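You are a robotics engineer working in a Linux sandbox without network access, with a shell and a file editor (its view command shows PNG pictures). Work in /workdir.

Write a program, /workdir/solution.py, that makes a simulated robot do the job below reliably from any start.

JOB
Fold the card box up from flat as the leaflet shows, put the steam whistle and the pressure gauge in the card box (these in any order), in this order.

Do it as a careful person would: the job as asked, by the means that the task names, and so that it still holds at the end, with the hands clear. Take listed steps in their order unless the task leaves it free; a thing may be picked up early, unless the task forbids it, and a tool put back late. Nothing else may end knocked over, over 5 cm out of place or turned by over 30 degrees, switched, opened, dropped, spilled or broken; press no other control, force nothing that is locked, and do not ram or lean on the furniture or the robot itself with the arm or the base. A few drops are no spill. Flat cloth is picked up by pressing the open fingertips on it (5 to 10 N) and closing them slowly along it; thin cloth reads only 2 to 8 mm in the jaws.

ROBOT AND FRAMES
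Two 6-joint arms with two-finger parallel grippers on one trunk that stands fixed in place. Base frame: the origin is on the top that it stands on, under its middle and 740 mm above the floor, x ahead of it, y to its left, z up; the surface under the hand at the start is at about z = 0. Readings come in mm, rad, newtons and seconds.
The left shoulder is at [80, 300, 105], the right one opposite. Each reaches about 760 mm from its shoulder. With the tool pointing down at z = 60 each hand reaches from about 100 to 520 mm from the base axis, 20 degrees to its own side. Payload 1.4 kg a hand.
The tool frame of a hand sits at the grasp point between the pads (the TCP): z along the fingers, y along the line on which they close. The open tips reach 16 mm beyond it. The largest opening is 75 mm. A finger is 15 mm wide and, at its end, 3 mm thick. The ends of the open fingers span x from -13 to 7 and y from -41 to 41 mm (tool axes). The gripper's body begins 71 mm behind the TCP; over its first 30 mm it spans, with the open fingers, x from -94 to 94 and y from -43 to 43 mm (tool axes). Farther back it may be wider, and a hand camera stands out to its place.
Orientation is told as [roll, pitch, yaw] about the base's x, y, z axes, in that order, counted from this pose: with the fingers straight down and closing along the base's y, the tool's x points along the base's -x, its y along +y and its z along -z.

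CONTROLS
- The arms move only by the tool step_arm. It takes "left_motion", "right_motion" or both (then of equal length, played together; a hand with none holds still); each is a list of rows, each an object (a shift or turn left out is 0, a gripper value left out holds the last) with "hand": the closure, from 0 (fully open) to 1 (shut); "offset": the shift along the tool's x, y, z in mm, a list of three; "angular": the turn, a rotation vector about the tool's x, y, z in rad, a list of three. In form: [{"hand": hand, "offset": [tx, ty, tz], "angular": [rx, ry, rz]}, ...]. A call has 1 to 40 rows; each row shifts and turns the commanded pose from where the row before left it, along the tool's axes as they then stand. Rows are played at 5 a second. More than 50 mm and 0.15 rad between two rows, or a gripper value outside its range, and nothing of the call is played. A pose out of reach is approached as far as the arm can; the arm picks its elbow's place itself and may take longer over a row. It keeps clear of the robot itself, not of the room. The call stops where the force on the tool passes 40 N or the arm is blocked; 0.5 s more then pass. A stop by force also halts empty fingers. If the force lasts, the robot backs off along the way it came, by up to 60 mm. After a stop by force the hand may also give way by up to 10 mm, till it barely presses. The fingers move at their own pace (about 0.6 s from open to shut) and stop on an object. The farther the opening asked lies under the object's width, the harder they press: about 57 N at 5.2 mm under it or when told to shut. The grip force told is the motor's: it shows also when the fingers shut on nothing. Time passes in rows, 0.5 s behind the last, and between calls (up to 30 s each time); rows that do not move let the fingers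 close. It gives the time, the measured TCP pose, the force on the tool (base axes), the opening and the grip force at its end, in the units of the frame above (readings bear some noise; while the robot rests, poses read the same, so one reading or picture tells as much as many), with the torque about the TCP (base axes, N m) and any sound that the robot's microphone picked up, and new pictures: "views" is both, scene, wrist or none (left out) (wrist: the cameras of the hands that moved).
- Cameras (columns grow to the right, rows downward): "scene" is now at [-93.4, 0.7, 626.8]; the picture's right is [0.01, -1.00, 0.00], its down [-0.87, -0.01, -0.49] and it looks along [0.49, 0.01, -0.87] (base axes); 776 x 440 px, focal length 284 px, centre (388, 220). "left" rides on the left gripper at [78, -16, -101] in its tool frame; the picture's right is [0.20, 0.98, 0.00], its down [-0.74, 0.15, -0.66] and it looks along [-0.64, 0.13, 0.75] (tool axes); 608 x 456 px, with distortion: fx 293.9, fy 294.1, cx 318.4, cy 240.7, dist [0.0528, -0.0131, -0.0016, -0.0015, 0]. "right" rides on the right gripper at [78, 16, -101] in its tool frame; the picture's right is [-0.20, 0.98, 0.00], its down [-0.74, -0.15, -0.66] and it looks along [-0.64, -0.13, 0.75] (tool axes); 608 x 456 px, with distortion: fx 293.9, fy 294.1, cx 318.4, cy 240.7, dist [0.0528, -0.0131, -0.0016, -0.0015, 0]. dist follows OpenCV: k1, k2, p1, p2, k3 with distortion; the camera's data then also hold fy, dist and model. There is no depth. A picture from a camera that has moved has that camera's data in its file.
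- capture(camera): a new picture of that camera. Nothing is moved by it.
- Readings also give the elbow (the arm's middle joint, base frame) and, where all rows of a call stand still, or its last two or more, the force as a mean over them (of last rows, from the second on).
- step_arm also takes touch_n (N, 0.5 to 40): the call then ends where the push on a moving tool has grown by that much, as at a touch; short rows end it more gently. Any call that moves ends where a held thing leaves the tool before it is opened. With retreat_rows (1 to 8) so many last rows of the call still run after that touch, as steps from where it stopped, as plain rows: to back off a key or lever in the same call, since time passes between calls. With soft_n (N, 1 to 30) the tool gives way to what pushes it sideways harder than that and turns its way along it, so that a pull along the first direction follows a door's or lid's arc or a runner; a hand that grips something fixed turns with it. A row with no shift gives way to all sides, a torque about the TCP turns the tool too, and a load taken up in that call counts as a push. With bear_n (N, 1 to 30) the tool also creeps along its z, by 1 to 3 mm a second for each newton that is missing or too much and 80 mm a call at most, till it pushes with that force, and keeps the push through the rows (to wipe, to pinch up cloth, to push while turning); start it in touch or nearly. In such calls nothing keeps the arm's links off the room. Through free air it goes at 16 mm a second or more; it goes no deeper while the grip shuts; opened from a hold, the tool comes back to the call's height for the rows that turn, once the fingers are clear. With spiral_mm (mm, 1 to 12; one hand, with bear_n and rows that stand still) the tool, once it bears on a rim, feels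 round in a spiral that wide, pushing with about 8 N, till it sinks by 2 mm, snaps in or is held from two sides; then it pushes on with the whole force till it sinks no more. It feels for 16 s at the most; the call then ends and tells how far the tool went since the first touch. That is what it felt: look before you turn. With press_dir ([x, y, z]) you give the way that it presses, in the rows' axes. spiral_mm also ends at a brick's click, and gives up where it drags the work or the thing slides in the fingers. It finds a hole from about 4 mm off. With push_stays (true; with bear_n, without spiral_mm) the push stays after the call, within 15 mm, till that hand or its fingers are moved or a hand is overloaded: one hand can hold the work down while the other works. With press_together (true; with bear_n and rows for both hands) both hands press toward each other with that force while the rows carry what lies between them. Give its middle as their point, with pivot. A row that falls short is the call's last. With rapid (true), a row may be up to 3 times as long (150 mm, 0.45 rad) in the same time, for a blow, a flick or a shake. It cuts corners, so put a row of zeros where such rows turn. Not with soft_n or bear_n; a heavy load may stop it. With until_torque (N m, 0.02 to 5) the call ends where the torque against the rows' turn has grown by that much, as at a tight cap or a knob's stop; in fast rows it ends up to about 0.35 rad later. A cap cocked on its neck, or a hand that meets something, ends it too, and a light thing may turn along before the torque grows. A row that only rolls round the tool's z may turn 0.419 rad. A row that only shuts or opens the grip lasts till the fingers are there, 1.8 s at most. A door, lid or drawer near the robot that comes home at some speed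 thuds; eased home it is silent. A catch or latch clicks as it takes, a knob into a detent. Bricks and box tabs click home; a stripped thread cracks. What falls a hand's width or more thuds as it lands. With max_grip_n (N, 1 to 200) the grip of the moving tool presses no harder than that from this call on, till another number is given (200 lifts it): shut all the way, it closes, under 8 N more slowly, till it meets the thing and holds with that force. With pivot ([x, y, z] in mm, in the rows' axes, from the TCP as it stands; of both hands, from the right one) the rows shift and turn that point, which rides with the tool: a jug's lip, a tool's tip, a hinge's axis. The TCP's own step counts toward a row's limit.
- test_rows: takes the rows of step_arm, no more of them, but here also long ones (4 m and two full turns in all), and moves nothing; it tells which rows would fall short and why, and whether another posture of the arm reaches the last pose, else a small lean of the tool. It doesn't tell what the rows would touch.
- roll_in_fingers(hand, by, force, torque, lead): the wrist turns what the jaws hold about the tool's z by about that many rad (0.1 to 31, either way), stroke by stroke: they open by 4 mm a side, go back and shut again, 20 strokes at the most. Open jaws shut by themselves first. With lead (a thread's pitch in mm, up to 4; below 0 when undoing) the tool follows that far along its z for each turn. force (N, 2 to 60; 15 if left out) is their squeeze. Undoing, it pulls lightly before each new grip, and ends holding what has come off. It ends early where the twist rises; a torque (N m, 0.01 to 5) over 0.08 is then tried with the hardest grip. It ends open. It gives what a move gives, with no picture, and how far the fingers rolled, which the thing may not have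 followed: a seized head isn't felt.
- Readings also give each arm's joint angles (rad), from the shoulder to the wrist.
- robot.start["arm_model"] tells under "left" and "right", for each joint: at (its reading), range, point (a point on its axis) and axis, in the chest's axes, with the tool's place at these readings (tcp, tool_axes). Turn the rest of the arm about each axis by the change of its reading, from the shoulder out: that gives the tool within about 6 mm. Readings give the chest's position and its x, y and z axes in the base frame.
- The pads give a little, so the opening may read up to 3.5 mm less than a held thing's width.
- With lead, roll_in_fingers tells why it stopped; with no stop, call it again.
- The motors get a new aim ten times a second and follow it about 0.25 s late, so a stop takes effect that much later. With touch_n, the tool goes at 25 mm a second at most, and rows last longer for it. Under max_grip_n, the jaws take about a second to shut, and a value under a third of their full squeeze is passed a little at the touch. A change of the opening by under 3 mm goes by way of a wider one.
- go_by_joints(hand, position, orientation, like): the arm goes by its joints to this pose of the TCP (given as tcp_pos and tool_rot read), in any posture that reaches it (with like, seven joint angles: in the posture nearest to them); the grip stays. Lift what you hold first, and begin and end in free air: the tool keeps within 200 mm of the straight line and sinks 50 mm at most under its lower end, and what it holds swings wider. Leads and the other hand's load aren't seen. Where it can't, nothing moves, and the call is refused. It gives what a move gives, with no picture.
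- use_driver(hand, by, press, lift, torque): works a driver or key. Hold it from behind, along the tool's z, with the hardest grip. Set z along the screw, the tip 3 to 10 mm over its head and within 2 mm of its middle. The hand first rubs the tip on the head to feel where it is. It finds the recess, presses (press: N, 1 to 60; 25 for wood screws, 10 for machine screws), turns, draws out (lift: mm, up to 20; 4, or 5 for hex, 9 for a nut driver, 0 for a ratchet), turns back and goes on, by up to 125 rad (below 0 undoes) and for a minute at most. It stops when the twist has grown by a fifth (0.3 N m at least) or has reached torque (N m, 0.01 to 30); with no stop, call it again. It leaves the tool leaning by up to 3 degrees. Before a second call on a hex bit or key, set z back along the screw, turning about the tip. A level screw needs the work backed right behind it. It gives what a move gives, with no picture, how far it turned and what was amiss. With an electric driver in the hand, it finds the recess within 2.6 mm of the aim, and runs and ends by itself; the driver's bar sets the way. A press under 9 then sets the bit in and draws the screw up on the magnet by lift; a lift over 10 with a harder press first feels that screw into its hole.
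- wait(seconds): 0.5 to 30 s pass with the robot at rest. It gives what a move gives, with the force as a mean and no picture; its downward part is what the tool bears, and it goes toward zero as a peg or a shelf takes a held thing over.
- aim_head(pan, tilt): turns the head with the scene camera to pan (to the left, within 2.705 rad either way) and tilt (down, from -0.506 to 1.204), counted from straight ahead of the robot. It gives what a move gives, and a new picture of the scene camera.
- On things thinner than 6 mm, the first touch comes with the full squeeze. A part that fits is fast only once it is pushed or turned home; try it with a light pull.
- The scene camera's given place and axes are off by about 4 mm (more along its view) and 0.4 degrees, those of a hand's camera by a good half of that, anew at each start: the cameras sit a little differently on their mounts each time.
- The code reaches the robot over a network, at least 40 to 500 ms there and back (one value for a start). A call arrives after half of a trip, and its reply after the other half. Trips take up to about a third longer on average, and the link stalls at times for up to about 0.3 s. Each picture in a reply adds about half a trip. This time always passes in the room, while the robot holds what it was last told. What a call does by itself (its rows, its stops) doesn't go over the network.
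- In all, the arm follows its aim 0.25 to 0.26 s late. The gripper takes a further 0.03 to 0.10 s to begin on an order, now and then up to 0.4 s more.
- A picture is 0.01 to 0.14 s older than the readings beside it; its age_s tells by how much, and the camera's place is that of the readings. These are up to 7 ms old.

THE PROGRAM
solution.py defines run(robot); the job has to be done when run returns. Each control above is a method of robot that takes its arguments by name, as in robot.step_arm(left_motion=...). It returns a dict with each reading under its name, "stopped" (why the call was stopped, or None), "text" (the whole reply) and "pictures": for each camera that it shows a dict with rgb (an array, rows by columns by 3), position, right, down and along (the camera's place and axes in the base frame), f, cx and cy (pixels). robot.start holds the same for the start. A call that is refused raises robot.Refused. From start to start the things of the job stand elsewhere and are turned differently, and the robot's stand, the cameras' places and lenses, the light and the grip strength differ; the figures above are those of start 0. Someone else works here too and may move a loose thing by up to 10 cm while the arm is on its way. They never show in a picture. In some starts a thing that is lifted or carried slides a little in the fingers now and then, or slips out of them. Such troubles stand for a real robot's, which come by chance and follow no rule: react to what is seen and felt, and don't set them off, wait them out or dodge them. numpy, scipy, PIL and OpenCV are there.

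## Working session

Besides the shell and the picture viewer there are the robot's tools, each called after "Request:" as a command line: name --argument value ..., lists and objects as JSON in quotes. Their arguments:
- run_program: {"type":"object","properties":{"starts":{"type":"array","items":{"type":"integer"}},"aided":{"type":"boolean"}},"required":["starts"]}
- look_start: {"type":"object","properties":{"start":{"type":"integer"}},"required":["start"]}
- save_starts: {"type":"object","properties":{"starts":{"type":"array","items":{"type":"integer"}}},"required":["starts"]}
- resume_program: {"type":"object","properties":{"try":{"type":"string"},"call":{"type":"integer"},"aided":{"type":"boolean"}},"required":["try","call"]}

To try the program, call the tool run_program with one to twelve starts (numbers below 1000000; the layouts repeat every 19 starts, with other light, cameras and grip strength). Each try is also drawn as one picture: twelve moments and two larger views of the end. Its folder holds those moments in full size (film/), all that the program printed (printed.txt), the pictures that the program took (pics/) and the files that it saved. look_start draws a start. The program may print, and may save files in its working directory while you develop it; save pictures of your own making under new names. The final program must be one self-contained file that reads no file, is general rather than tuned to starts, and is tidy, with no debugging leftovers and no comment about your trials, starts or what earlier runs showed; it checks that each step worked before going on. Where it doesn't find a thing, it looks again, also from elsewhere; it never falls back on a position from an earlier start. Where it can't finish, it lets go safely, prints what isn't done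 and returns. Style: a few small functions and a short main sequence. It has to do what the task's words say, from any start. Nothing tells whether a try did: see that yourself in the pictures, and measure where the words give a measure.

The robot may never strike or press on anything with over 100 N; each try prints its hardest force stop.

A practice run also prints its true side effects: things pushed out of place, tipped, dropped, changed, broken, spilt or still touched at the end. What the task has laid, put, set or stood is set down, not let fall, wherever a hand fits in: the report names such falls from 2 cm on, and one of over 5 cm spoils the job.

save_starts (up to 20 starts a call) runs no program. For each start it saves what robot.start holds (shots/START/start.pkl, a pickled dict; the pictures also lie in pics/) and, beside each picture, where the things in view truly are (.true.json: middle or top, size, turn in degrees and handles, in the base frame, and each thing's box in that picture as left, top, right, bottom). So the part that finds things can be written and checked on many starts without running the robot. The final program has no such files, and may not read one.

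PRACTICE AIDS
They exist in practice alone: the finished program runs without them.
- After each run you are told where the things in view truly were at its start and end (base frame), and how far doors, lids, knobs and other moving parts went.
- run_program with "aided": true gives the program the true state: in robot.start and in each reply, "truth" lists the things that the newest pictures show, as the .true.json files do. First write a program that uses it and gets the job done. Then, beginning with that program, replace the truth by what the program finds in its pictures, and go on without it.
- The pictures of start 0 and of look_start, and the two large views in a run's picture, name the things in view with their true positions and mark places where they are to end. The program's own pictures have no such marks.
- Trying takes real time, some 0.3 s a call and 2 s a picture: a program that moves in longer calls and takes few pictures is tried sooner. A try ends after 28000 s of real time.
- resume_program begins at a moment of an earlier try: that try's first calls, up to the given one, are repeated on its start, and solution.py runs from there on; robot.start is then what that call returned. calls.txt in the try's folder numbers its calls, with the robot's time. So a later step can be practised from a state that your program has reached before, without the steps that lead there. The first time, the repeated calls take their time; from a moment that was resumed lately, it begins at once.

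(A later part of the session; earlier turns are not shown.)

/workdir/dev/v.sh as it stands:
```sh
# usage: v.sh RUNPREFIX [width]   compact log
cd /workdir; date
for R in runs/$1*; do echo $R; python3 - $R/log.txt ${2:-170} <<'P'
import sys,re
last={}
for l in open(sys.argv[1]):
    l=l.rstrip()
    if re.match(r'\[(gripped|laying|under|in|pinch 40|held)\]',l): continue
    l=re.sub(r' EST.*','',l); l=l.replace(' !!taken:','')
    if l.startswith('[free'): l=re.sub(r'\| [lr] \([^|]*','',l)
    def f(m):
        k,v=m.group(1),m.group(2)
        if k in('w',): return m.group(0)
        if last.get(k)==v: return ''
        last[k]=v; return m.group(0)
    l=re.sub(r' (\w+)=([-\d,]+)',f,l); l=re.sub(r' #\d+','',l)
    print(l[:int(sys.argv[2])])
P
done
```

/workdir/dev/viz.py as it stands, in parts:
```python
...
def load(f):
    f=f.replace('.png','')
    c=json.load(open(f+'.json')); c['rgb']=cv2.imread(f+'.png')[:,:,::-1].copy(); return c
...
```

```bash
cd /workdir; cat src/f_fold.py
```

```text
# ---------------------------------------------------------------- folding

WORK_PLACE = vec(257, 0, 0)      # x, y and yaw of the box where both arms reach all its creases
FLAP = 48.0                      # height of a wall
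INNER, MIDDLE, OUTER = -1, 0, 1


def set_after(bend):
    """The angle that a crease springs back to."""
    return max(0.0, 0.6 * (bend - 15))


class Crease:
    """A level crease of the box, and poses of a hand whose fingers close across it."""

    def __init__(self, side, point, out, heading, flap, clear):
        self.side, self.point, self.out, self.heading = side, vec(*point), vec(*out), heading
        self.flap, self.clear = flap, clear

    def ray(self, angle):
        return self.out * np.cos(np.radians(angle)) + UP * np.sin(np.radians(angle))

    def pose(self, point, finger, lean, span, pitch=0.0, force=(0, 0, 0), gap=None):
        """One finger's tip at a point, the tips leaning outward by lean and span apart."""
        tool = turn(np.cross(self.out, UP) * np.radians(lean)) @ attitude(self.heading, pitch)
        offset = finger * self.ray(lean) * span / 2
        return Pose(point - offset, tool, span if gap is None else gap, force, np.cross(offset, force))


def slide(cell, target):
    """Press both hands on the blank and slide it toward a place, turning it by 35 degrees at most."""
    here = cell.world.state[BOX].copy()
    swing = np.clip(target[2] - here[2], -0.6, 0.6)
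    middle = vec(np.clip(target[0] + 10 - here[0], -25, 25), 0, THICK)
    spots = {side: turn(-UP * (here[2] + swing / 2)) @ (middle + (0, 98 * side, 0)) for side in NAME}

    def hands(place, height=0.0, press=0.0):
        return {side: Pose(turn(UP * place[2]) @ spots[side] + (*place[:2], height), attitude(-80 * side, 22), 0, -press * UP)
                for side in NAME}

    def lead(stages, **options):
        cell.move({side: [stage[side] for stage in stages] for side in NAME}, **options)

    lead([hands(here, 80)])
    cell.look(LEFT, RIGHT, None)
    lead([hands(cell.world.state[BOX], 15)])
    cell.look(LEFT, RIGHT)
    here = cell.world.state[BOX].copy()
    there = vec(*target[:2], here[2] + swing)
    lead([hands(here), hands(here, 0, 7)], step=6, rest=0)
    cell.world.state[BOX] = there
    cell.world.doubt(BOX, vec(8, 8, 0.05))
    lead([hands(place, 0, 7) for place in np.linspace(here, there, 5)], step=12)
    ahead, way = hands(there, 0, 7), {side: hands(there)[side].tip - hands(here)[side].tip for side in NAME}
    goal = {side: hands(there)[side].tip + way[side] * min(1, 7 / (np.linalg.norm(way[side]) + 0.1)) for side in NAME}
    for _ in range(4):
        short = {side: (goal[side] - cell.actual(side).tip) * (1, 1, 0) for side in NAME}
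        if max(np.linalg.norm(rest) for rest in short.values()) < 2.5:
            break
        ahead = {side: ahead[side].moved(short[side]) for side in NAME}
        lead([ahead], step=8)
    lead([hands(there, 0, 5), hands(there), hands(there, 80)], step=20)
    cell.look(LEFT, RIGHT, None)
    note(cell, "free slid", LEFT, RIGHT)


def put_in_place(cell):
    for _ in range(5):
        if (np.abs(cell.world.state[BOX] - WORK_PLACE) < (12, 25, 0.12)).all():
            break
        slide(cell, WORK_PLACE)
    park(cell, LEFT)


def park(cell, side):
    cell.withdraw(side)
    cell.move({side: Pose((300, 290 * side, 110), attitude(-30 * side, 10), cell.arms[side].gap)}, step=40)


def fork(cell, crease, angle, lean, pitch, inset):
    """One finger holds the card down inside a crease; the other takes the flap's edge and rolls it up.

    A flap that already stands steeply slides in between the fingers and is laid over further.
    Gives the angle that the flap was bent to.
    """
    side, arm = crease.side, cell.arms[crease.side]
    press, grip = (28, 16) if angle < 15 else (18, 12)
    span = inset + crease.flap * np.cos(np.radians(angle + 3)) + THICK / 2 * np.sin(np.radians(angle))

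    def pose(lean, span, press=0.0, gap=None, inset=inset):
        return crease.pose(crease.point - inset * crease.out + UP * THICK / 2, INNER, lean, span,
                           np.interp(lean, (0, 40), (min(pitch, 6), pitch)), -press * UP, gap)

    wide = span + 9
    cell.go(side, [pose(-3, wide).moved(crease.clear * UP), pose(-3, wide).moved(14 * UP)])
    cell.look(side)
    cell.go(side, pose(-3, wide).moved(4 * UP), step=5)
    cell.settle(side)
    if angle < 15:
        cell.look(side)
    cell.go(side, [pose(-3, wide), pose(-3, wide, 12).moved(torque=(0, 0, 0)), pose(-3, span, 12, 0)], step=4, rest=6, max_grip_n=3)
    note(cell, "gripped", side)
    firm = pose(-3, arm.width, press, 0)
    cell.go(side, firm.moved(torque=firm.torque / 3), max_grip_n=6, rest=0)
    cell.go(side, firm.moved(torque=firm.torque / 3), max_grip_n=grip, rest=2)
    for parts in np.array_split(np.linspace(-3, lean, 5)[1:], 1 if angle < 15 else 4):
        slid, held = np.clip((span - arm.width - 15) / 3, 0, 6), arm.width
        cell.go(side, [pose(part, held - 1 - (part - parts[0]) / 7, np.interp(part, (15, 40), (press, 12)), 0, inset - slid)
                       for part in parts], step=14, rest=0, max_grip_n=grip)
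    if angle < 20 and arm.width < span - 20:
        cell.withdraw(side, crease.clear + 10)
        return angle
    note(cell, f"rolled {lean}", side)
    for part in (lean, lean + 6):
        pinched = pose(part, max(arm.width - 4, 3), 10, 0, 4 if arm.width < 25 else inset)
        if angle < 20 or arm.width > (38 if part == lean else 25) or cell.reach(side, [cell.at_box(pinched)])[1] > 2:
            break
        cell.go(side, pinched, step=6, rest=1, max_grip_n=22)
        lean = part
        note(cell, f"pinch {part}", side)
    held = arm.width
    if held < 25:
        cell.go(side, [pose(part, held, 8, 0, 4) for part in (lean - 15, lean - 30, 0)]
                + [pose(0, 30, 0, None, 8), pose(0, 40, 0, None, 12).moved(65 * UP)], step=15, max_grip_n=10)
        return 90 + lean - 1.2 * held
    cell.go(side, [pose(lean, span, 10) for span in np.arange(held + 4, held + 18, 4)]
            + [pose(lean, held + 16), pose(lean / 2, 70).moved(20 * UP), pose(0, 70).moved(crease.clear * UP)], step=15)
    return angle + 1.2 * (lean + 3)


def recover(cell, hinges):
    for side in NAME:
        cell.withdraw(side)
    for hinge in hinges:
        cell.world.expect(hinge, cell.world.fold(hinge) + 5, 20)
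    cell.world.doubt(BOX, vec(10, 10, 0.05))
    cell.look(LEFT, RIGHT, None)
    note(cell, "free recovered")


def raise_wall(cell, wall):
    side, hinge = RIGHT, ("wall", wall)
    crease = Crease(side, (wall * HALF_WIDTH, 0, THICK / 2), (wall, 0, 0), -90 * side, WALL_EDGE - HALF_WIDTH, 45)
    cell.go(side, crease.pose(crease.point + 75 * UP, INNER, 0, 70, 10))
    cell.look(side)
    for _ in range(12):
        angle = cell.world.fold(hinge)
        if angle > 58:
            return
        if cell.world.state[0] < WORK_PLACE[0] - 40:
            park(cell, side)
            put_in_place(cell)
        try:
            bend = fork(cell, crease, angle, 30 if angle < 3 else 40, 6 if wall == FAR else 25, 13 if angle < 15 else 10)
            cell.world.expect(hinge, max(angle, set_after(bend)), 8)
            cell.world.doubt(BOX, vec(6, 6, 0.03))
            cell.look(side, None)
            note(cell, "free", side)
        except Trouble as trouble:
            note(cell, str(trouble)[:60], side)
            recover(cell, [hinge])


def hold_down(cell, side, along=35.0, press=16.0):
    """Press the floor on the table with one hand, leaning away from the other."""
    spot = Pose((-10, side * along, THICK), attitude(0, 10, -20 * side))
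    cell.go(side, spot.moved(vec(0, 20 * side, 80)))
    cell.look(side)
    cell.go(side, [spot.moved(10 * UP), spot, spot.moved(force=-press * UP)], step=12)


def against(frame, panel, point, tool, way, gap=0.0):
    """The pose in which fingers that come along a way just touch a panel's outer face near a point of it."""
    rotation, origin = frame
    tip = rotation @ point + origin
    rim = (finger_rims(gap) - TIP) @ tool.T
    for _ in range(3):
        local = (tip + rim - origin) @ rotation
        local = local[within(SHAPE[panel][3], local, 1)]
        if len(local):
            tip = tip - way * local[:, 2].max() / (way @ rotation[:, 2])
    return Pose(tip, tool, gap)


def fold_ear(cell, hinge, bend=158.0):
    """Sweep an ear inward with the shut fingers, past the angle that it is to keep."""
    _, wall, side = hinge
    start = cell.world.fold(hinge)

    def behind(angle, back=0.0):
        frame = panel_frames({("wall", wall): cell.world.fold(("wall", wall)), hinge: angle})[hinge]
        way = frame[0][:, 2] * (1, 1, 0) / np.linalg.norm(frame[0][:2, 2])
        point = vec(wall * (HALF_WIDTH + 15), side * (EAR_CREASE + np.interp(angle, (45, 100), (45, 35))), 0)
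        heading = side * (np.clip(105 - angle, 0, 45) if wall == NEAR else -np.clip(90 - angle, 0, 75))
        tilt = np.interp(angle, (40, 150), (-15, 5) if wall == NEAR else (4, -20))
        tool = turn(np.radians([-12 * side, tilt, 0])) @ attitude(heading)
        return against(frame, hinge, point, tool, way).moved(-back * way)

    cell.go(side, behind(start, 12).moved(55 * UP))
    cell.look(side)
    cell.go(side, behind(start, 12), step=15)
    cell.go(side, [behind(angle) for angle in np.linspace(start, bend, 12)], step=8, rest=3)
    note(cell, "ear", side)
    cell.go(side, [behind(angle) for angle in np.arange(bend, set_after(bend), -15)] + [behind(set_after(bend), 6)], step=12)
    cell.go(side, behind(set_after(bend), 6).moved(55 * UP))
    cell.world.expect(hinge, set_after(bend), 12)
    cell.world.doubt(BOX, vec(2, 2, 0.03))
    cell.look(side)
    note(cell, "free ear", side)


def fold_ears(cell, side):
    hold_down(cell, -side)
    for wall in (NEAR, FAR):
        fold_ear(cell, ("ear", wall, side))
    park(cell, side)
    park(cell, -side)


def press_ears(cell, side, press=24.0):
    """Press both ears of one end down on the floor: that stands the long walls upright and holds the box."""
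    def on_ears(share, along):
        tops = []
        for wall in (NEAR, FAR):
            folds = {hinge: cell.world.fold(hinge) for hinge in HINGES}
            folds["wall", wall] += share * (93 - folds["wall", wall])
            rotation, origin = panel_frames(folds)["ear", wall, side]
            tops.append(origin + rotation @ (wall * np.interp(along, (122.4, 147.5), (105.4, 91.6)), side * along, THICK / 2))
        across = tops[1] - tops[0]
        heading = np.degrees(np.arctan2(across[1], across[0])) - 90 * side
        return Pose(np.mean(tops, 0) + (0, -1.5 * side, 0), attitude(heading), np.linalg.norm(across) - THICK)

    along = next((y for y in np.arange(124, 140) if on_ears(0, y).gap < OPENING - 2), 140)
    cell.go(side, on_ears(0, along).moved(40 * UP), max_grip_n=200)
    cell.look(side)
    cell.go(side, on_ears(0, along).moved(8 * UP), step=10)
    cell.settle(side)
    cell.look(side)
    cell.go(side, on_ears(0, along).moved(4 * UP), step=10)
    cell.settle(side)
    cell.go(side, [on_ears(share, along).moved(force=-np.interp(share, (0, 1), (6, press)) * UP) for share in np.linspace(0, 1, 6)],
            step=4, rest=2)
    note(cell, "pressed", side)
    for wall in (NEAR, FAR):
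        cell.world.expect(("wall", wall), 90, 8)


def lift_end(cell, side):
    """Bend the tip of an end flap off the table, so that a finger can get under it."""
    middle = (TOP_CREASE + INNER_CREASE) / 2
    crease = Crease(side, (0, side * middle, THICK / 2), (0, side, 0), 0, INNER_EDGE - middle, 62)
    hinges = ("top", side), ("inner", side)
    cell.go(side, crease.pose(crease.point + 75 * UP, INNER, 0, 70, 10))
    for _ in range(8):
        angle = sum(map(cell.world.fold, hinges))
        if angle > 7:
            return
        try:
            bend = fork(cell, crease, angle, 34, 5, 9)
            for hinge in hinges:
                cell.world.expect(hinge, max(cell.world.fold(hinge), bend / 8), 5)
            cell.world.doubt(BOX, vec(4, 4, 0.03))
            cell.look(side, None)
            note(cell, "free", side)
        except Trouble as trouble:
            note(cell, str(trouble)[:60], side)
            recover(cell, hinges)


def at_end(side, finger, out, height, lean, span, press=0.0, gap=None):
    """One fingertip at a distance out from an end's crease, the tips leaning toward the box."""
    across = vec(0, side * np.cos(np.radians(lean)), -np.sin(np.radians(lean)))
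    return Pose(vec(-8, side * (HALF_LENGTH + out), height) - finger * across * span / 2, attitude(0, 0, -side * lean),
                span if gap is None else gap, -press * UP)


def raise_end(cell, side):
    """Slide the lower finger under an end flap and swing the flap up."""
    def pose(out, height, lean=50, press=0.0):
        return at_end(side, OUTER, out, height, lean, 36, press)

    cell.go(side, [pose(115, 55, 20), pose(115, 20)])
    cell.look(side)
    cell.go(side, [pose(112, 2), pose(112, 2, press=3)], step=6)
    note(cell, "under", side)
    cell.go(side, pose(92, 2, press=2), step=5)
    note(cell, "in", side)
    cell.go(side, [pose(88, 14), pose(80, 36), pose(64, 60), pose(40, 78, 45), pose(8, 88, 40)], step=12)
    note(cell, "up", side)
    cell.go(side, [pose(35, 72), pose(62, 52), pose(100, 40), pose(110, 50)], step=20)
    for part, angle in (("outer", 35), ("top", 4), ("inner", 10)):
        cell.world.expect((part, side), angle, 8)
    cell.look(side, None)
    note(cell, "free", side)


def roll_end(cell, side):
    """Stand an end's outer wall up with one finger and roll its inner wall over with the other."""
    steps = [(-14, 80, 54, 56), (-38, 62, 42, 54, 1), (-40, 43, 25, 46, 4), (-36, 28, 10, 39, 5), (-27, 20, 3, 29, 4),
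             (-17, 16, 0, 19, 3), (-9, 14, 0, 11, 2, 0)]
    cell.go(side, [at_end(side, INNER, *step) for step in ((105, 52, 52, 40), (66, 56, 52, 40), (24, 82, 54, 48))], step=15, max_grip_n=200)
    for step in steps:
        cell.go(side, at_end(side, INNER, *step), step=8, rest=2)
        note(cell, str(step[:2]), side)
    cell.picture(side)
    cell.go(side, at_end(side, INNER, -9, 14, 0, 11, 12, 0), rest=3)
    note(cell, "down", side)
    cell.go(side, at_end(side, INNER, -9, 14, 0, 11, 0, 0))
    cell.go(side, at_end(side, INNER, -16, 14, 0, 26), rest=3)
    note(cell, "open", side)
    cell.go(side, at_end(side, INNER, -16, 75, 0, 26), step=15)
    note(cell, "free", side)
    cell.picture(side)
```

```bash
cd /workdir; cat dev/dbg.py dev/e20.py dev/lib.py dev/dry.py dev/mont.py
```

```text
import pickle, copy
LOG = open('log.txt', 'w'); REC = []
def log(*a, **k): print(*a, file=LOG, flush=True, **k)
def fmt(a, n=1): return '(' + ','.join(f'{x:.{n}f}' for x in a) + ')'
def true_state(c):
    T = {t['name']: t for t in c.reply.get('truth', []) or []}; out = {}
    if not hasattr(c, 'flip') and 'card box' in T: c.flip = 1 if np.cos(np.radians(T['card box']['yaw'] + 90) - c.world.state[2]) > 0 else -1
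    f = getattr(c, 'flip', 1); S = {-f: 'front', f: 'back'}; E = {f: 'left', -f: 'right'}
    for h in HINGES:
        n = {'wall': lambda: f'{S[h[1]]} wall', 'ear': lambda: f'{E[h[2]]} {S[h[1]]} ear', 'outer': lambda: f'{E[h[1]]} outer wall', 'top': lambda: f'{E[h[1]]} wall top', 'inner': lambda: f'{E[h[1]]} inner wall'}[h[0]]()
        if 'card box ' + n in T: out[h] = T['card box ' + n]['now']
    return out, T.get('card box')
def short(h): return {'wall': lambda: 'NF'[h[1] > 0], 'ear': lambda: 'e' + 'nf'[h[1] > 0] + 'rl'[h[2] > 0]}.get(h[0], lambda: h[0][0] + 'rl'[h[1] > 0])()
def show(c, tag, *sides, end='\n'):
    r = c.reply; t = f"[{tag}] {r['clock']:.0f}s #{getattr(c, 'calls', 0)}" + ''; R = c.world.frame()[0]
    for s in sides:
        a, m = c.to_box(c.actual(s)), c.to_box(c.meant(s))
        t += f" | {NAME[s][0]} {fmt(a.tip, 0)} e{fmt(a.tip - m.tip, 0)} F{fmt(R.T @ c.arms[s].force, 0)} w={a.gap:.0f}"
    f, b = true_state(c)
    t += ' | ' + ' '.join(f'{short(h)}={v:.0f}' for h, v in f.items() if abs(v) > 1.5)
    if b: t += f" box={int(b['centre'][0])},{int(b['centre'][1])},{int(b['centre'][2])},{b['yaw']:.0f},{b['tilt']}"
    t += ''.join(f' !!{k[:22]}:{v[:40]}' for k, v in r.items() if isinstance(v, str) and k not in ('text', 'stopped') and not k.startswith('stop'))
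    if 'click' in r.get('text', ''): t += ' CLICK'
    log(t, end=end)
class Spy:
    def __init__(s, robot): s.robot = robot; s.start = robot.start; s.cell = None
    def __getattr__(s, name):
        def call(**kw):
            r = getattr(s.robot, name)(**kw); c = s.cell
            if c is not None:
                c.calls = getattr(c, 'calls', 0) + 1
                if 'click' in r.get('text', '') and name != 'capture': log('  SOUND', [(k, v) for k, v in r.items() if k != 'text' and 'click' in str(k) + (v if isinstance(v, (str)) else str(v) if isinstance(v, list) else '')])
                if 'truth' in r and name == 'capture': c.reply = dict(c.reply, truth=r['truth'])
                REC.append(dict(name=name, n=c.calls, r=r, arms={k: copy.deepcopy(vars(a)) for k, a in c.arms.items()}, state=c.world.state.copy(), cover=c.world.cover.copy(), true=true_state(c)))
            return r
        return call
def begin(robot, cheat=True):
    spy = Spy(robot)
    if 'SAVED' in globals():
        import base64, zlib
        S = pickle.loads(zlib.decompress(base64.b64decode(SAVED))); c = Cell.__new__(Cell); c.robot = spy; spy.cell = c; c.reply = robot.start
        c.arms = {k: Arm.__new__(Arm) for k in NAME}
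        for k in NAME: vars(c.arms[k]).update(S['arms'][k]); c.arms[k].read(robot.start)
        c.world = World(c.arms); vars(c.world).update(S['world']); vars(c).update(S['cell'])
        return c
    c = Cell(spy); spy.cell = c
    if cheat:
        t = next(t for t in robot.start['truth'] if t['name'] == 'card box')
        c.world.state[BOX] = t['centre'][0], t['centre'][1], wrap(np.radians(t['yaw'] + 90), np.pi)
        c.world.cover[:3, :3] = np.diag([1, 1, .01]) ** 2
    return c
def note(c, tag, *sides):
    show(c, tag, *sides, end='' if tag.startswith('free') else '\n')
    if tag.startswith('free'): log(' EST', ' '.join(f'{short(h)}={c.world.fold(h):.0f}' for h in HINGES if abs(c.world.fold(h)) > 1.5), fmt(c.world.state[:2], 0), round(np.degrees(c.world.state[2])))
def mark(c, tag):
    log('MARK', tag, c.calls)
    pickle.dump(dict(arms={k: vars(a) for k, a in c.arms.items()}, world={k: v for k, v in vars(c.world).items() if k != 'arms'}, cell={k: v for k, v in vars(c).items() if k not in ('arms', 'world', 'robot', 'reply')}), open(f'mark_{c.calls}.pkl', 'wb'))
def sync(c, spread=2):
    for h, v in true_state(c)[0].items(): c.world.expect(h, v, spread if abs(v) > 1 else .3)
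def run(robot):
    try: main(robot)
    except Exception as e:
        import traceback; log('EXC', repr(e), [(f.name, f.lineno) for f in traceback.extract_tb(e.__traceback__)], traceback.extract_tb(e.__traceback__)[1].line[:150])
    finally:
        for x in REC:
            if 'pictures' in x['r']: x['r'] = dict(x['r'], pictures={k: dict(p, rgb=cv2.imencode('.jpg', p['rgb'], [1, 97])[1]) for k, p in x['r']['pictures'].items()})
        pickle.dump(REC, open('rec.pkl', 'wb'))
def aided_looks():
    def look(c, *sides):
        views = [c.picture(side) for side in sides]
        if c.reply.get('truth'):
            for h, v in true_state(c)[0].items():
                if abs(v - c.world.fold(h)) > 3: c.world.expect(h, v, 2)
            b = true_state(c)[1]
            if b and np.hypot(*(c.world.state[:2] - b['centre'][:2])) > 12:
                c.world.state[BOX] = *b['centre'][:2], wrap(np.radians(b['yaw'] + 90), np.pi); c.world.doubt(BOX, vec(3, 3, .02))
        state, cover, matched, expected = c.world.fit(views)
        if matched.sum() >= 25 and matched.sum() > 0.5 * expected.sum():
            c.world.state, c.world.cover = state, cover
            return True
        log('  look failed', sides, matched.sum(), expected.sum())
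    Cell.look = look

def layout(robot):
    t = next(t for t in robot.start['truth'] if t['name'] == 'card box')
    L = [(286,-50),(372,-99),(336,-112),(313,13),(265,-60),(319,90),(282,194),(302,149),(213,-106),(280,-25),(266,-48),(155,-22),(315,-48),(237,11),(260,81),(233,8),(217,136),(398,-71),(234,42)]
    return int(np.argmin(np.linalg.norm(np.array(L) - t['centre'][:2], axis=1)))
def main(robot):
    c = begin(robot); aided_looks()
    put_in_place(c)
    raise_wall(c, FAR); raise_wall(c, NEAR); park(c, RIGHT); put_in_place(c); park(c, RIGHT); mark(c, 'walls')
    fold_ears(c, RIGHT); fold_ears(c, LEFT); c.look(None); mark(c, 'ears')
    for side in (RIGHT, LEFT):
        lift_end(c, side)
        c.go(side, Pose((0, 200 * side, 70), attitude(0, 10), 36))
        if side == RIGHT: press_ears(c, -side)
        else: hold_down(c, -side)
        raise_end(c, side); roll_end(c, side); park(c, side); park(c, -side); c.look(None); note(c, 'free done')
import glob, pickle, json, time, os
for _f in sorted(glob.glob('/workdir/src/*.py')): exec(compile(open(_f).read(), _f, 'exec'))
np.set_printoptions(precision=2, suppress=True, linewidth=220)
def start(s): return pickle.load(open(f'/workdir/shots/{s}/start.pkl', 'rb'))
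def save(f, im): cv2.imwrite(f, im[:, :, ::-1])
def grid(ims, n, sc=1):
    ims = [cv2.resize(i, None, fx=sc, fy=sc, interpolation=cv2.INTER_AREA) for i in ims]
    h = max(i.shape[0] for i in ims); w = max(i.shape[1] for i in ims)
    M = np.zeros((h*((len(ims)+n-1)//n), w*n, 3), np.uint8)
    for k, i in enumerate(ims): M[k//n*h:k//n*h+i.shape[0], k%n*w:k%n*w+i.shape[1]] = i
    return M
def records(run):
    R = pickle.load(open(glob.glob(f'/workdir/runs/{run}*/rec.pkl')[0], 'rb'))
    for x in R:
        for p in x['r'].get('pictures', {}).values():
            if p['rgb'].ndim < 3: p['rgb'] = cv2.imdecode(p['rgb'], 1)
    return R
# dry run of solution.py against an ideal robot: python3 dev/dry.py START
import sys, os, pickle, json, glob, numpy as np
os.makedirs('/tmp/dry', exist_ok=True); os.chdir('/tmp/dry')
G = {}; exec(compile(open('/workdir/solution.py').read(), 'solution.py', 'exec'), G)
s = int(sys.argv[1]); S = pickle.load(open(f'/workdir/shots/{s}/start.pkl', 'rb'))
T = json.load(open(sorted(glob.glob(f'/workdir/shots/{s}/pics/*scene*.true.json'))[0])); S['truth'] = T if isinstance(T, list) else T['things']
cells = []; init = G['Cell'].__init__
def new(c, r): cells.append(c); init(c, r)
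G['Cell'].__init__ = new
class Mock:
    start = S; clock = 0
    class Refused(Exception): pass
    def __getattr__(m, name):
        def call(**kw):
            r = {k: v for k, v in S.items() if k not in ('truth',)}; r['stopped'] = None
            for k in ('left_motion', 'right_motion'):
                for row in kw.get(k, []):
                    assert np.linalg.norm(row['offset']) <= 50 and np.linalg.norm(row['angular']) <= .15, row
            Mock.clock += 1; r['clock'] = Mock.clock
            for a in cells[0].arms.values():
                r[a.name + '_joint angles'] = np.insert(a.meant, 2, 0).tolist(); r[a.name + '_width'] = a.gap if a.gap > 0 or not hasattr(m, 'x') else 0
                if 'max_grip_n' in kw and a.gap == 0 and kw['max_grip_n'] < 100: r[a.name + '_width'] = a.width - 1
            return r
        return call
G['aided_looks'] = lambda: None
G['Cell'].look = lambda c, *a, **k: True
G['World'].touch = lambda *a, **k: None
G['run'](Mock())
L = open('log.txt').read().splitlines(); print(len(L), 'lines;', Mock.clock, 'calls'); print('\n'.join(l[:250] for l in L if 'EXC' in l or 'reach' in l)); print(L[-1][:200])
import sys
from PIL import Image, ImageDraw
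out=sys.argv[1]; cols=int(sys.argv[2]); sc=float(sys.argv[3]); fs=sys.argv[4:]
ims=[Image.open(f).convert('RGB') for f in fs]
ims=[im.resize((int(im.width*sc),int(im.height*sc)),Image.LANCZOS) for im in ims]
w=max(i.width for i in ims);h=max(i.height for i in ims)
M=Image.new('RGB',(w*cols,h*((len(ims)+cols-1)//cols)))
for i,(im,f) in enumerate(zip(ims,fs)):
    ImageDraw.Draw(im).text((3,3),'/'.join(f.split('/')[-3:]).replace('pics/',''),fill=(255,255,0)); M.paste(im,((i%cols)*w,(i//cols)*h))
M.save(out)
```

```bash
cd /workdir; ls runs | tail -12; ls runs/035*/ | head -40; sh dev/v.sh 035 | grep -v -e '^.rolled' -e '^.ear' -e '^.up' -e '^.pinch' | tail -80
```

```text
032_start10
032_start9
033_start0
033_start10
033_start9
034_start0
034_start10
034_start15
034_start9
035_start0
035_start10
035_start9
runs/035_start0/:
calls.txt
film
film.png
log.txt
mark_148.pkl
mark_189.pkl
pics
printed.txt
rec.pkl
solution.py

runs/035_start10/:
calls.txt
film
film.png
log.txt
mark_142.pkl
mark_183.pkl
pics
printed.txt
rec.pkl
solution.py

runs/035_start9/:
calls.txt
film
film.png
log.txt
mark_124.pkl
mark_165.pkl
pics
printed.txt
rec.pkl
solution.py
MARK walls 148
[free ear] 218s | N=67 enr=84
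[free ear] 235s | efr=81
[free ear] 265s | enl=79
[free ear] 283s | efl=81
MARK ears 189
[free] 309s | F=73 efr=81 ir=9 box=256,12,2,-87,0
[pressed] 325s | l (-8,110,30) e(-7,14,-7) F(1,-1,24) w=31 | N=90 F=88 enl=56 efl=58 ol=5 box=256,10,10,-87,5
  look failed (-1,) 24 251
  look failed (-1, None) 53 513
[free] 337s | N=81 enl=57 ol=18 or=-7 tr=-3 ir=6 box=256,15,30,-86,18
[(-14, 80)] 342s | r (-9,-95,57) e(-1,0,-0) F(2,-1,0) w=56 | N=69 F=71 enl=64 efl=66 ol=41 ir=8 box=255,32,62,-86,41
[(-38, 62)] 344s | r (-10,-77,39) e(-2,-1,-5) F(-1,-0,-1) w=53 |
[(-40, 43)] 346s | r (-5,-81,24) e(3,-7,-9) F(0,-1,-0) w=46 | ir=10
[(-36, 28)] 347s | r (4,-84,28) e(12,-8,3) F(-1,-6,3) w=39 | efr=80 or=17 tr=8 ir=19 box=254,32,62,-87,41 !!the right wrist leant :
[(-27, 20)] 349s | r (5,-91,31) e(13,-10,11) F(-2,-9,4) w=29 | ol=40 or=30 tr=5 ir=16 box=255,32,61,-86,40 !!the right wrist leant :
[(-17, 16)] 350s | r (6,-99,27) e(14,-13,11) F(-2,-10,2) w=19 | N=70 enl=62 ol=37 or=37 box=256,30,58,-86,37 !!the right wrist leant :
[(-9, 14)] 351s | r (6,-102,24) e(14,-13,10) F(2,-7,1) w=0 | N=71 ol=36 or=39 box=256,29,56,-86,36 !!the right wrist leant :
[down] 353s | r (7,-109,10) e(15,-19,-4) F(-1,-8,2) w=0 | N=73 enl=59 ol=30 or=47 tr=4 box=255,28,48,-85,30 !!the right wrist leant :
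[open] 356s | r (4,-105,16) e(12,-15,2) F(-0,-5,1) w=26 | N=72 enl=60 ol=33 or=44 box=253,30,52,-86,33 !!the right wrist leant :
[free] 358s | N=69 F=72 enl=63 efr=79 ol=40 or=43 ir=12 box=251,35,61,-86,40 !!the left forearm leant:
[free done] 366s | F=71 enl=62 efl=63 efr=73 ol=20 or=20 ir=11 box=241,14,2,-90,0
[free] 383s | F=73 efl=81 ol=8 il=10 box=250,3,2,-87,0
[free] 404s | ol=31 il=13
EXC Trouble('a pose was out of reach') [('run', 1033), ('main', 1070), ('roll_end', 960), ('go', 583), ('move', 577), ('play', 611)] raise_end(c, side); roll_end(c, side)
runs/035_start10
[free slid] 19s |  box=262,-14,2,83,0
[free] 42s | box=262,-14,2,83,0
[free] 58s | F=21 box=259,-14,2,83,0
[free] 75s | F=32 box=259,-15,2,83,0
[free] 95s | F=71 box=259,-15,2,83,0
[free] 115s | N=6 box=254,-16,2,83,0
[free] 133s |
[free] 157s | N=68 box=249,-18,2,81,0
[free slid] 177s | F=70 box=262,-4,2,87,0
MARK walls 142
[free ear] 204s | enr=78
[free ear] 222s | efr=80
[free ear] 251s | enl=84
[free ear] 268s | F=65 efl=82
MARK ears 183
[free] 295s | F=64 efr=80 ir=6 box=262,-5,2,86,0
[free] 313s | F=68 efr=79 ir=13 box=268,0,2,84,0
[pressed] 326s | l (-7,108,30) e(-7,14,-6) F(2,-0,23) w=26 | N=92 F=71 enl=58 efl=64 ol=2 box=265,-3,5,83,2
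  look failed (-1,) 92 252
  look failed (-1, None) 53 451
[free] 338s | N=82 enl=60 ol=19 or=-7 tr=-3 ir=10 box=265,2,32,83,19
[(-14, 80)] 343s | r (-4,-95,62) e(4,0,5) F(1,-4,3) w=56 | enl=59 enr=85 ol=18 tr=12 ir=40 box=268,7,30,86,18
[(-38, 62)] 345s | r (-5,-76,45) e(3,-1,1) F(0,-4,3) w=55 | N=84 F=70 enl=58 enr=116 efr=100 ol=13 or=11 tr=14 ir=71 box=268,5,23,86,13
[(-40, 43)] 347s | r (-7,-85,26) e(1,-11,-7) F(-1,-4,3) w=46 | N=85 enl=57 enr=112 efr=104 ol=12 or=23 tr=12 ir=84 box=268,4,20,86,12
[(-36, 28)] 350s | r (-9,-93,16) e(-1,-17,-9) F(-1,-4,-0) w=39 | N=90 F=69 enl=56 enr=108 efr=111 ol=4 or=54 tr=6 ir=64 box=267,3,8,85,4
EXC Trouble('a pose was out of reach') [('run', 1033), ('main', 1070), ('roll_end', 962), ('go', 583), ('move', 577), ('play', 611)] raise_end(c, side); roll_end(c, side)
runs/035_start9
[free slid] 15s |  box=259,-2,2,-89,0
[free] 39s | box=257,-2,2,-89,0
[free] 54s | F=22 box=250,-3,2,-89,0
[free] 77s | F=32 box=246,-2,2,-89,0
[free] 102s | F=70 box=244,-3,2,-88,0
[free] 123s | N=9 box=242,-5,2,-88,0
[free] 141s | N=23
[free] 164s | N=72 box=247,-8,2,-90,0
MARK walls 124
[free ear] 193s | N=66 enr=79
[free ear] 210s | efr=81
[free ear] 240s | enl=80
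[free ear] 258s | efl=80
MARK ears 165
[free] 283s | F=63 ir=6 box=248,-9,2,-91,0
[free] 300s | F=70 efr=82 ir=12 box=255,-1,2,-92,0
[pressed] 316s | l (-14,109,4) e(-14,13,-33) F(2,-0,4) w=31 | N=74 F=71 enl=49 efl=62 efr=81 box=254,-3,2,-91,0
  look failed (-1,) 102 234
  look failed (-1, None) 171 432
[free] 328s | enl=52 ol=4 box=253,-3,7,-91,3
[(-14, 80)] 334s | r (-6,-100,54) e(2,-4,-3) F(2,-4,0) w=56 | N=65 enl=55 ol=11 ir=16 box=254,0,19,-91,11
[(-38, 62)] 335s | r (-7,-87,35) e(1,-12,-8) F(-1,-4,0) w=54 | enl=62 efr=82 ol=8 or=11 tr=7 ir=23 box=254,14,13,-91,7
[(-40, 43)] 338s | r (-10,-87,22) e(-2,-13,-11) F(-1,-3,0) w=46 | N=62 F=69 enr=87 efr=92 or=31 tr=8 ir=24 box=254,16,7,-91,3
[(-36, 28)] 340s | r (-12,-92,15) e(-4,-15,-9) F(0,-4,0) w=39 | enr=80 efr=97 or=41 tr=9 ir=27 box=253,16,4,-92,1
[(-27, 20)] 341s | r (-13,-92,15) e(-5,-12,-5) F(-0,-3,0) w=30 | enr=76 efr=94 ol=6 or=49 ir=26 box=253,16,2,-92,0
[stopped in row 2 (right hand): the held ] 342s | r (-13,-91,19) e(-5,-5,3) F(1,0,0) w=22 | enr=74 efr=90 or=57 tr=6 ir=20 box=253,17,2,-92,0 !!right hand out of reac:row
EXC Trouble('a pose was out of reach') [('run', 1033), ('main', 1070), ('roll_end', 962), ('go', 583), ('move', 577), ('play', 605), ('play', 611)] raise_end(c, side); ro
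```

View /workdir/start0/pics/000_scene.png

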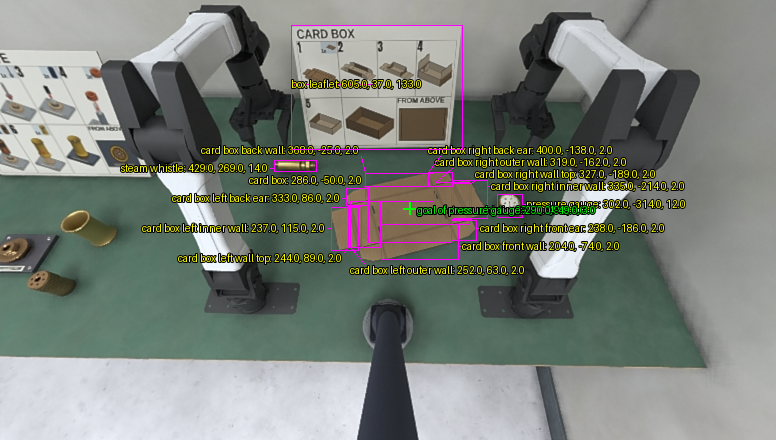

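View /workdir/runs/035_start0/film.png

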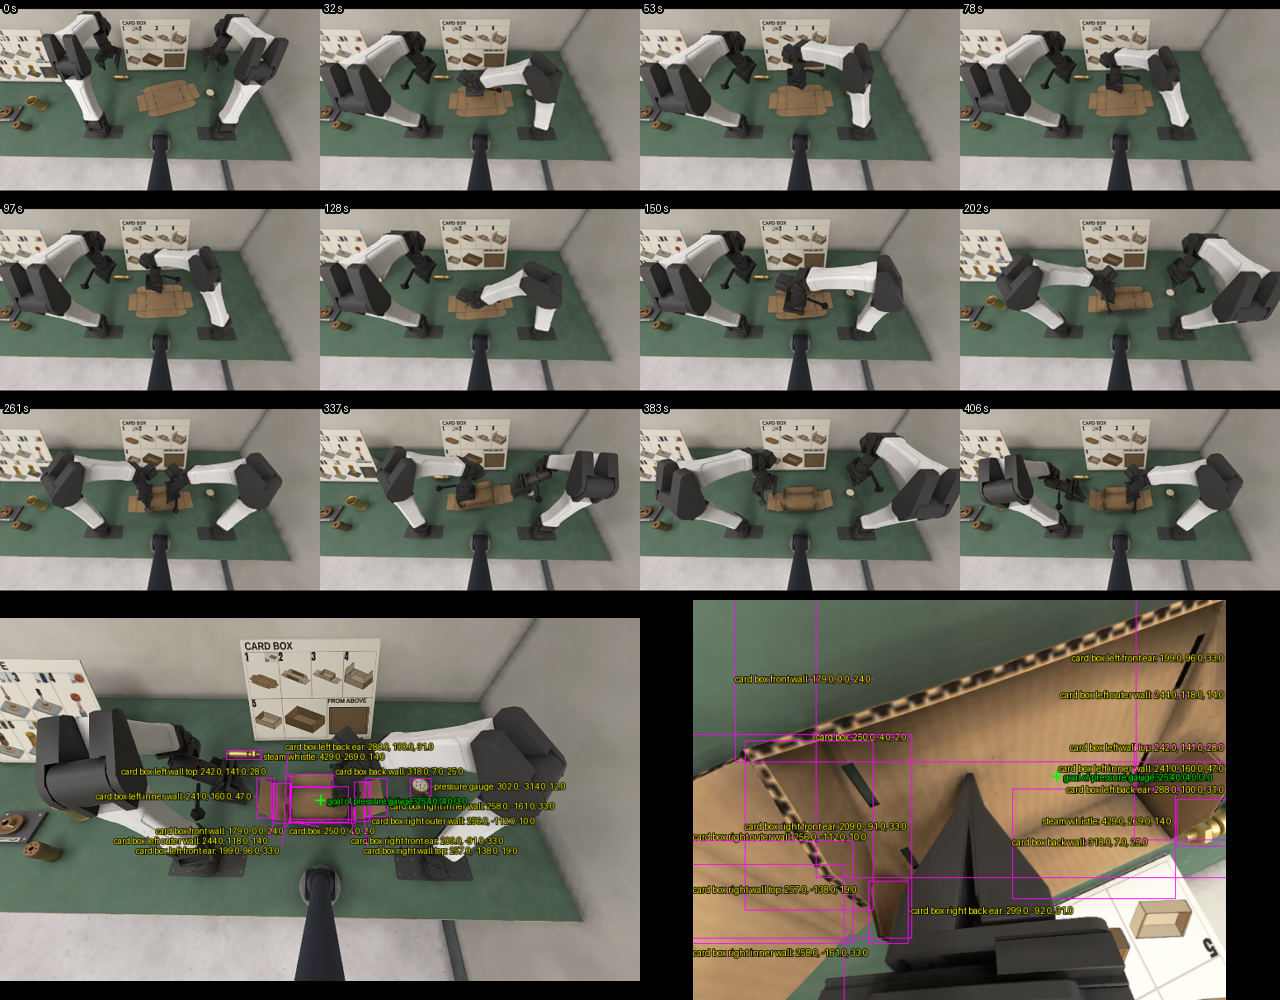

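```bash
cd /workdir; cat dev/e19.py; ls runs/034_start0/pics | tail; cat shots/0/pics/*scene*.true.json | python3 -c "
import json,sys
T=json.load(sys.stdin); T=T if isinstance(T,list) else T['things']
for t in T: print({k:v for k,v in t.items() if k!='box'})" | cut -c1-420
```

```text
def stroke(cell, wall, grip, press, pitch, inset, share, lean0=-3):
    side = RIGHT; arm = cell.arms[side]
    crease = Crease(side, (wall * HALF_WIDTH, 0, THICK / 2), (wall, 0, 0), 90, 48, 45); span = inset + 48
    def pose(lean, span, press=0.0, gap=None):
        return crease.pose(crease.point - inset * crease.out + UP * THICK / 2, INNER, lean, span, pitch, -press * UP, gap)
    wide = min(span + 9, 75)
    cell.go(side, pose(lean0, wide).moved(16 * UP)); cell.look(side)
    cell.go(side, pose(lean0, wide).moved(4 * UP), step=5); cell.settle(side)
    cell.go(side, [pose(lean0, wide), pose(lean0, wide, 12).moved(torque=(0, 0, 0)), pose(lean0, span, 12, 0)], step=4, rest=6, max_grip_n=3)
    w0 = arm.width; firm = pose(lean0, arm.width, press, 0)
    cell.go(side, firm.moved(torque=firm.torque * share), max_grip_n=6, rest=0)
    cell.go(side, firm.moved(torque=firm.torque * share), max_grip_n=grip, rest=2)
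    w1 = arm.width; g = cell.reply['right_grasp_force']
    cell.go(side, [pose(p, w1 - 1, press, 0) for p in (2, 7, 11)], step=14, rest=1, max_grip_n=grip)
    f, b = true_state(cell)
    log(f'STROKE wall {wall} grip {grip} press {press} pitch {pitch} inset {inset} share {share} lean0 {lean0}: w {w0:.0f} {w1:.0f} {arm.width:.0f} gf {g} -> {f.get(("wall", wall))} x {b and b["centre"][0]}')
    cell.go(side, [pose(0, arm.width + 6, 5), pose(0, 70).moved(20 * UP)], step=10)
    flat = Pose((wall * 98, 0, 3), attitude(90, 6))
    cell.go(side, [flat.moved(20 * UP, gap=20), flat.moved(force=-10 * UP, gap=20), flat.moved(20 * UP, gap=20)], step=10)
    cell.world.doubt(BOX, vec(5, 5, .02))
def strokes(c):
    for wall in (FAR, NEAR):
        for args in [(11, 24, 6, 10, .33), (11, 24, 0, 10, .33), (17, 30, 0, 14, .33), (17, 30, 6, 14, .33), (24, 31, 0, 16, .33), (17, 30, 0, 14, 1), (7, 20, 0, 10, .33),
                     (17, 30, 0, 14, .33, -6), (11, 24, -4, 10, .33), (11, 24, 0, 10, .33, -6), (14, 30, 2, 14, 0)]:
            try: stroke(c, wall, *args)
            except Trouble as t: log('STROKE', args, str(t)[:70]); recover(c, [])
        c.withdraw(RIGHT); put_in_place(c)
def roll(cell, side, variant):
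    steps = [(-14, 80, 54, 56), (-38, 62, 42, 54, 1), (-40, 43, 25, 46, 4), (-36, 30, 10, 39, 5), (-27, 26, 3, 29, 3)]
    cell.go(side, [at_end(side, INNER, *step) for step in ((105, 52, 52, 40), (66, 56, 52, 40), (24, 82, 54, 48))], step=15, max_grip_n=200)
    cell.go(side, [at_end(side, INNER, *step) for step in steps], step=8)
    note(cell, f'V{variant}', side)
    P = lambda *a: at_end(side, INNER, *a)
    if variant in (1, 2, 3):
        grip, press, lean = {1: (8, 22, 0), 2: (14, 32, 0), 3: (8, 22, -9)}[variant]
        cell.go(side, [P(-17, 26, 0, 19), P(-9, 26, lean, 11, 0, 0)], step=8, rest=5, max_grip_n=grip); note(cell, 'shut', side)
        cell.go(side, P(-9, 15, lean, 11, press, 0), step=4, rest=2, max_grip_n=grip); note(cell, 'down', side)
        cell.go(side, P(-9, 3, lean, 11, press, 0), step=4, rest=2, max_grip_n=grip); note(cell, 'down', side)
    if variant == 4:
        for z, p, f in ((26, 0, 0), (24, 4, 5), (14, 10, 8), (4, 12, 8)):
            cell.go(side, P(-8, z, 0, 13).moved(force=(0, side * f, -p)), step=5, rest=2); note(cell, 'down', side)
    if variant == 5:
        cell.go(side, [P(-17, 14, 0, 19).moved((16, 0, 0)), P(-9, 10, 3, 12).moved((16, 0, 0))], step=8, rest=2); note(cell, 'shut', side)
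        top = Pose((-32, side * 88, 54), attitude(0, 0, side * 58))
        cell.go(-side, [top.moved((0, -side * 90, 25)), top.moved((0, -side * 20, 16)), top.moved((0, 0, 8))], step=15); note(cell, 'over', -side)
        for p in (6, 14, 24):
            cell.go(-side, top.moved(force=-p * UP), step=4, rest=2); note(cell, 'top', -side)
        cell.go(-side, [top.moved((0, 0, 10)), top.moved((0, -side * 90, 25))], step=15)
    cell.go(side, P(-16, 14, 0, 26), rest=3, max_grip_n=200)
    cell.go(side, P(-16, 75, 0, 26), step=15)
    cell.go(side, at_end(side, INNER, 105, 85, 40, 40))
    note(cell, "free", side)
    if variant == 5: hold_down(cell, -side)
    return true_state(cell)[0].get(('outer', side), 0) > 80
def end(c, side, order):
    lift_end(c, side)
    c.go(side, Pose((0, 200 * side, 70), attitude(0, 10), 36))
    hold_down(c, -side); raise_end(c, side)
    for v in order:
        try:
            if roll(c, side, v): break
        except Trouble as t:
            note(c, str(t)[:60], side); recover(c, []); park(c, side); hold_down(c, -side)
    park(c, side); park(c, -side); c.look(None); note(c, 'free done')
def main(robot):
    global ENOUGH
    c = begin(robot); aided_looks(); L = layout(robot)
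    put_in_place(c)
    if L in (9, 10): return strokes(c)
    ENOUGH = 64 if L == 0 else 76
    raise_wall(c, FAR); raise_wall(c, NEAR); park(c, RIGHT); put_in_place(c); park(c, RIGHT); mark(c, 'walls')
    fold_ears(c, RIGHT); fold_ears(c, LEFT); c.look(None); mark(c, 'ears')
    end(c, RIGHT, (1, 2, 3, 4, 5)); end(c, LEFT, (5, 4, 3, 2, 1))
222_scene.json
222_scene.png
225_left.json
225_left.png
228_right.json
228_right.png
234_right.json
234_right.png
235_scene.json
235_scene.png
{'name': 'card box', 'centre': [286.0, -50.0, 2.0], 'size': [186.0, 123.0, 3.0], 'yaw': -73.0, 'tilt': 0, 'foot_top_z': [0.0, 3.0]}
{'name': 'steam whistle', 'centre': [429.0, 269.0, 14.0], 'size': [32.0, 116.0, 28.0], 'yaw': 179.0, 'tilt': 0, 'foot_top_z': [0.0, 28.0]}
{'name': 'card box inside', 'top': [290.0, -49.0, 3.0], 'size': [142.0, 96.0], 'yaw': -73.0}
{'name': 'pressure gauge', 'centre': [302.0, -314.0, 12.0], 'size': [51.0, 70.0, 23.0], 'yaw': -52.0, 'tilt': 0, 'foot_top_z': [0.0, 23.0]}
{'name': 'card box right inner wall', 'centre': [335.0, -214.0, 2.0], 'handles': [[339.0, -229.0, 2.0]], 'moves': 'turns', 'axis': [-0.96, -0.29, 0.0], 'pivot': [328.0, -192.0, 2.0], 'now': 0.0, 'shut_open': [90.0, 0.0]}
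{'name': 'card box right wall top', 'centre': [327.0, -189.0, 2.0], 'moves': 'turns', 'axis': [-0.96, -0.29, 0.0], 'pivot': [326.0, -185.0, 2.0], 'now': 0.0, 'shut_open': [90.0, 0.0]}
{'name': 'card box right outer wall', 'centre': [319.0, -162.0, 2.0], 'moves': 'turns', 'axis': [-0.96, -0.29, 0.0], 'pivot': [312.0, -139.0, 2.0], 'now': 0.0, 'shut_open': [90.0, 0.0]}
{'name': 'card box right back ear', 'centre': [400.0, -138.0, 2.0], 'handles': [[402.0, -160.0, 2.0]], 'moves': 'turns', 'axis': [-0.96, -0.29, 0.0], 'pivot': [394.0, -111.0, 2.0], 'now': 0.0, 'shut_open': [90.0, 0.0]}
{'name': 'card box right front ear', 'centre': [238.0, -186.0, 2.0], 'handles': [[249.0, -206.0, 2.0]], 'moves': 'turns', 'axis': [-0.96, -0.29, 0.0], 'pivot': [229.0, -160.0, 2.0], 'now': 0.0, 'shut_open': [90.0, 0.0]}
{'name': 'card box left back ear', 'centre': [333.0, 86.0, 2.0], 'handles': [[323.0, 107.0, 2.0]], 'moves': 'turns', 'axis': [0.96, 0.29, 0.0], 'pivot': [343.0, 61.0, 2.0], 'now': 0.0, 'shut_open': [90.0, 0.0]}
{'name': 'card box left inner wall', 'centre': [237.0, 115.0, 2.0], 'handles': [[232.0, 130.0, 2.0]], 'moves': 'turns', 'axis': [0.96, 0.29, 0.0], 'pivot': [243.0, 92.0, 2.0], 'now': 0.0, 'shut_open': [90.0, 0.0]}
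{'name': 'card box left wall top', 'centre': [244.0, 89.0, 2.0], 'moves': 'turns', 'axis': [0.96, 0.29, 0.0], 'pivot': [245.0, 86.0, 2.0], 'now': 0.0, 'shut_open': [90.0, 0.0]}
{'name': 'card box back wall', 'centre': [368.0, -25.0, 2.0], 'moves': 'turns', 'axis': [0.29, -0.96, 0.0], 'pivot': [345.0, -32.0, 2.0], 'now': 0.0, 'shut_open': [90.0, 0.0]}
{'name': 'card box left outer wall', 'centre': [252.0, 63.0, 2.0], 'moves': 'turns', 'axis': [0.96, 0.29, 0.0], 'pivot': [259.0, 40.0, 2.0], 'now': 0.0, 'shut_open': [90.0, 0.0]}
{'name': 'card box front wall', 'centre': [204.0, -74.0, 2.0], 'moves': 'turns', 'axis': [-0.29, 0.96, 0.0], 'pivot': [227.0, -67.0, 2.0], 'now': 0.0, 'shut_open': [90.0, 0.0]}
{'name': 'box leaflet', 'centre': [605.0, 37.0, 133.0], 'size': [420.0, 193.0, 265.0], 'yaw': -88.0, 'tilt': 0, 'foot_top_z': [0.0, 265.0]}
```

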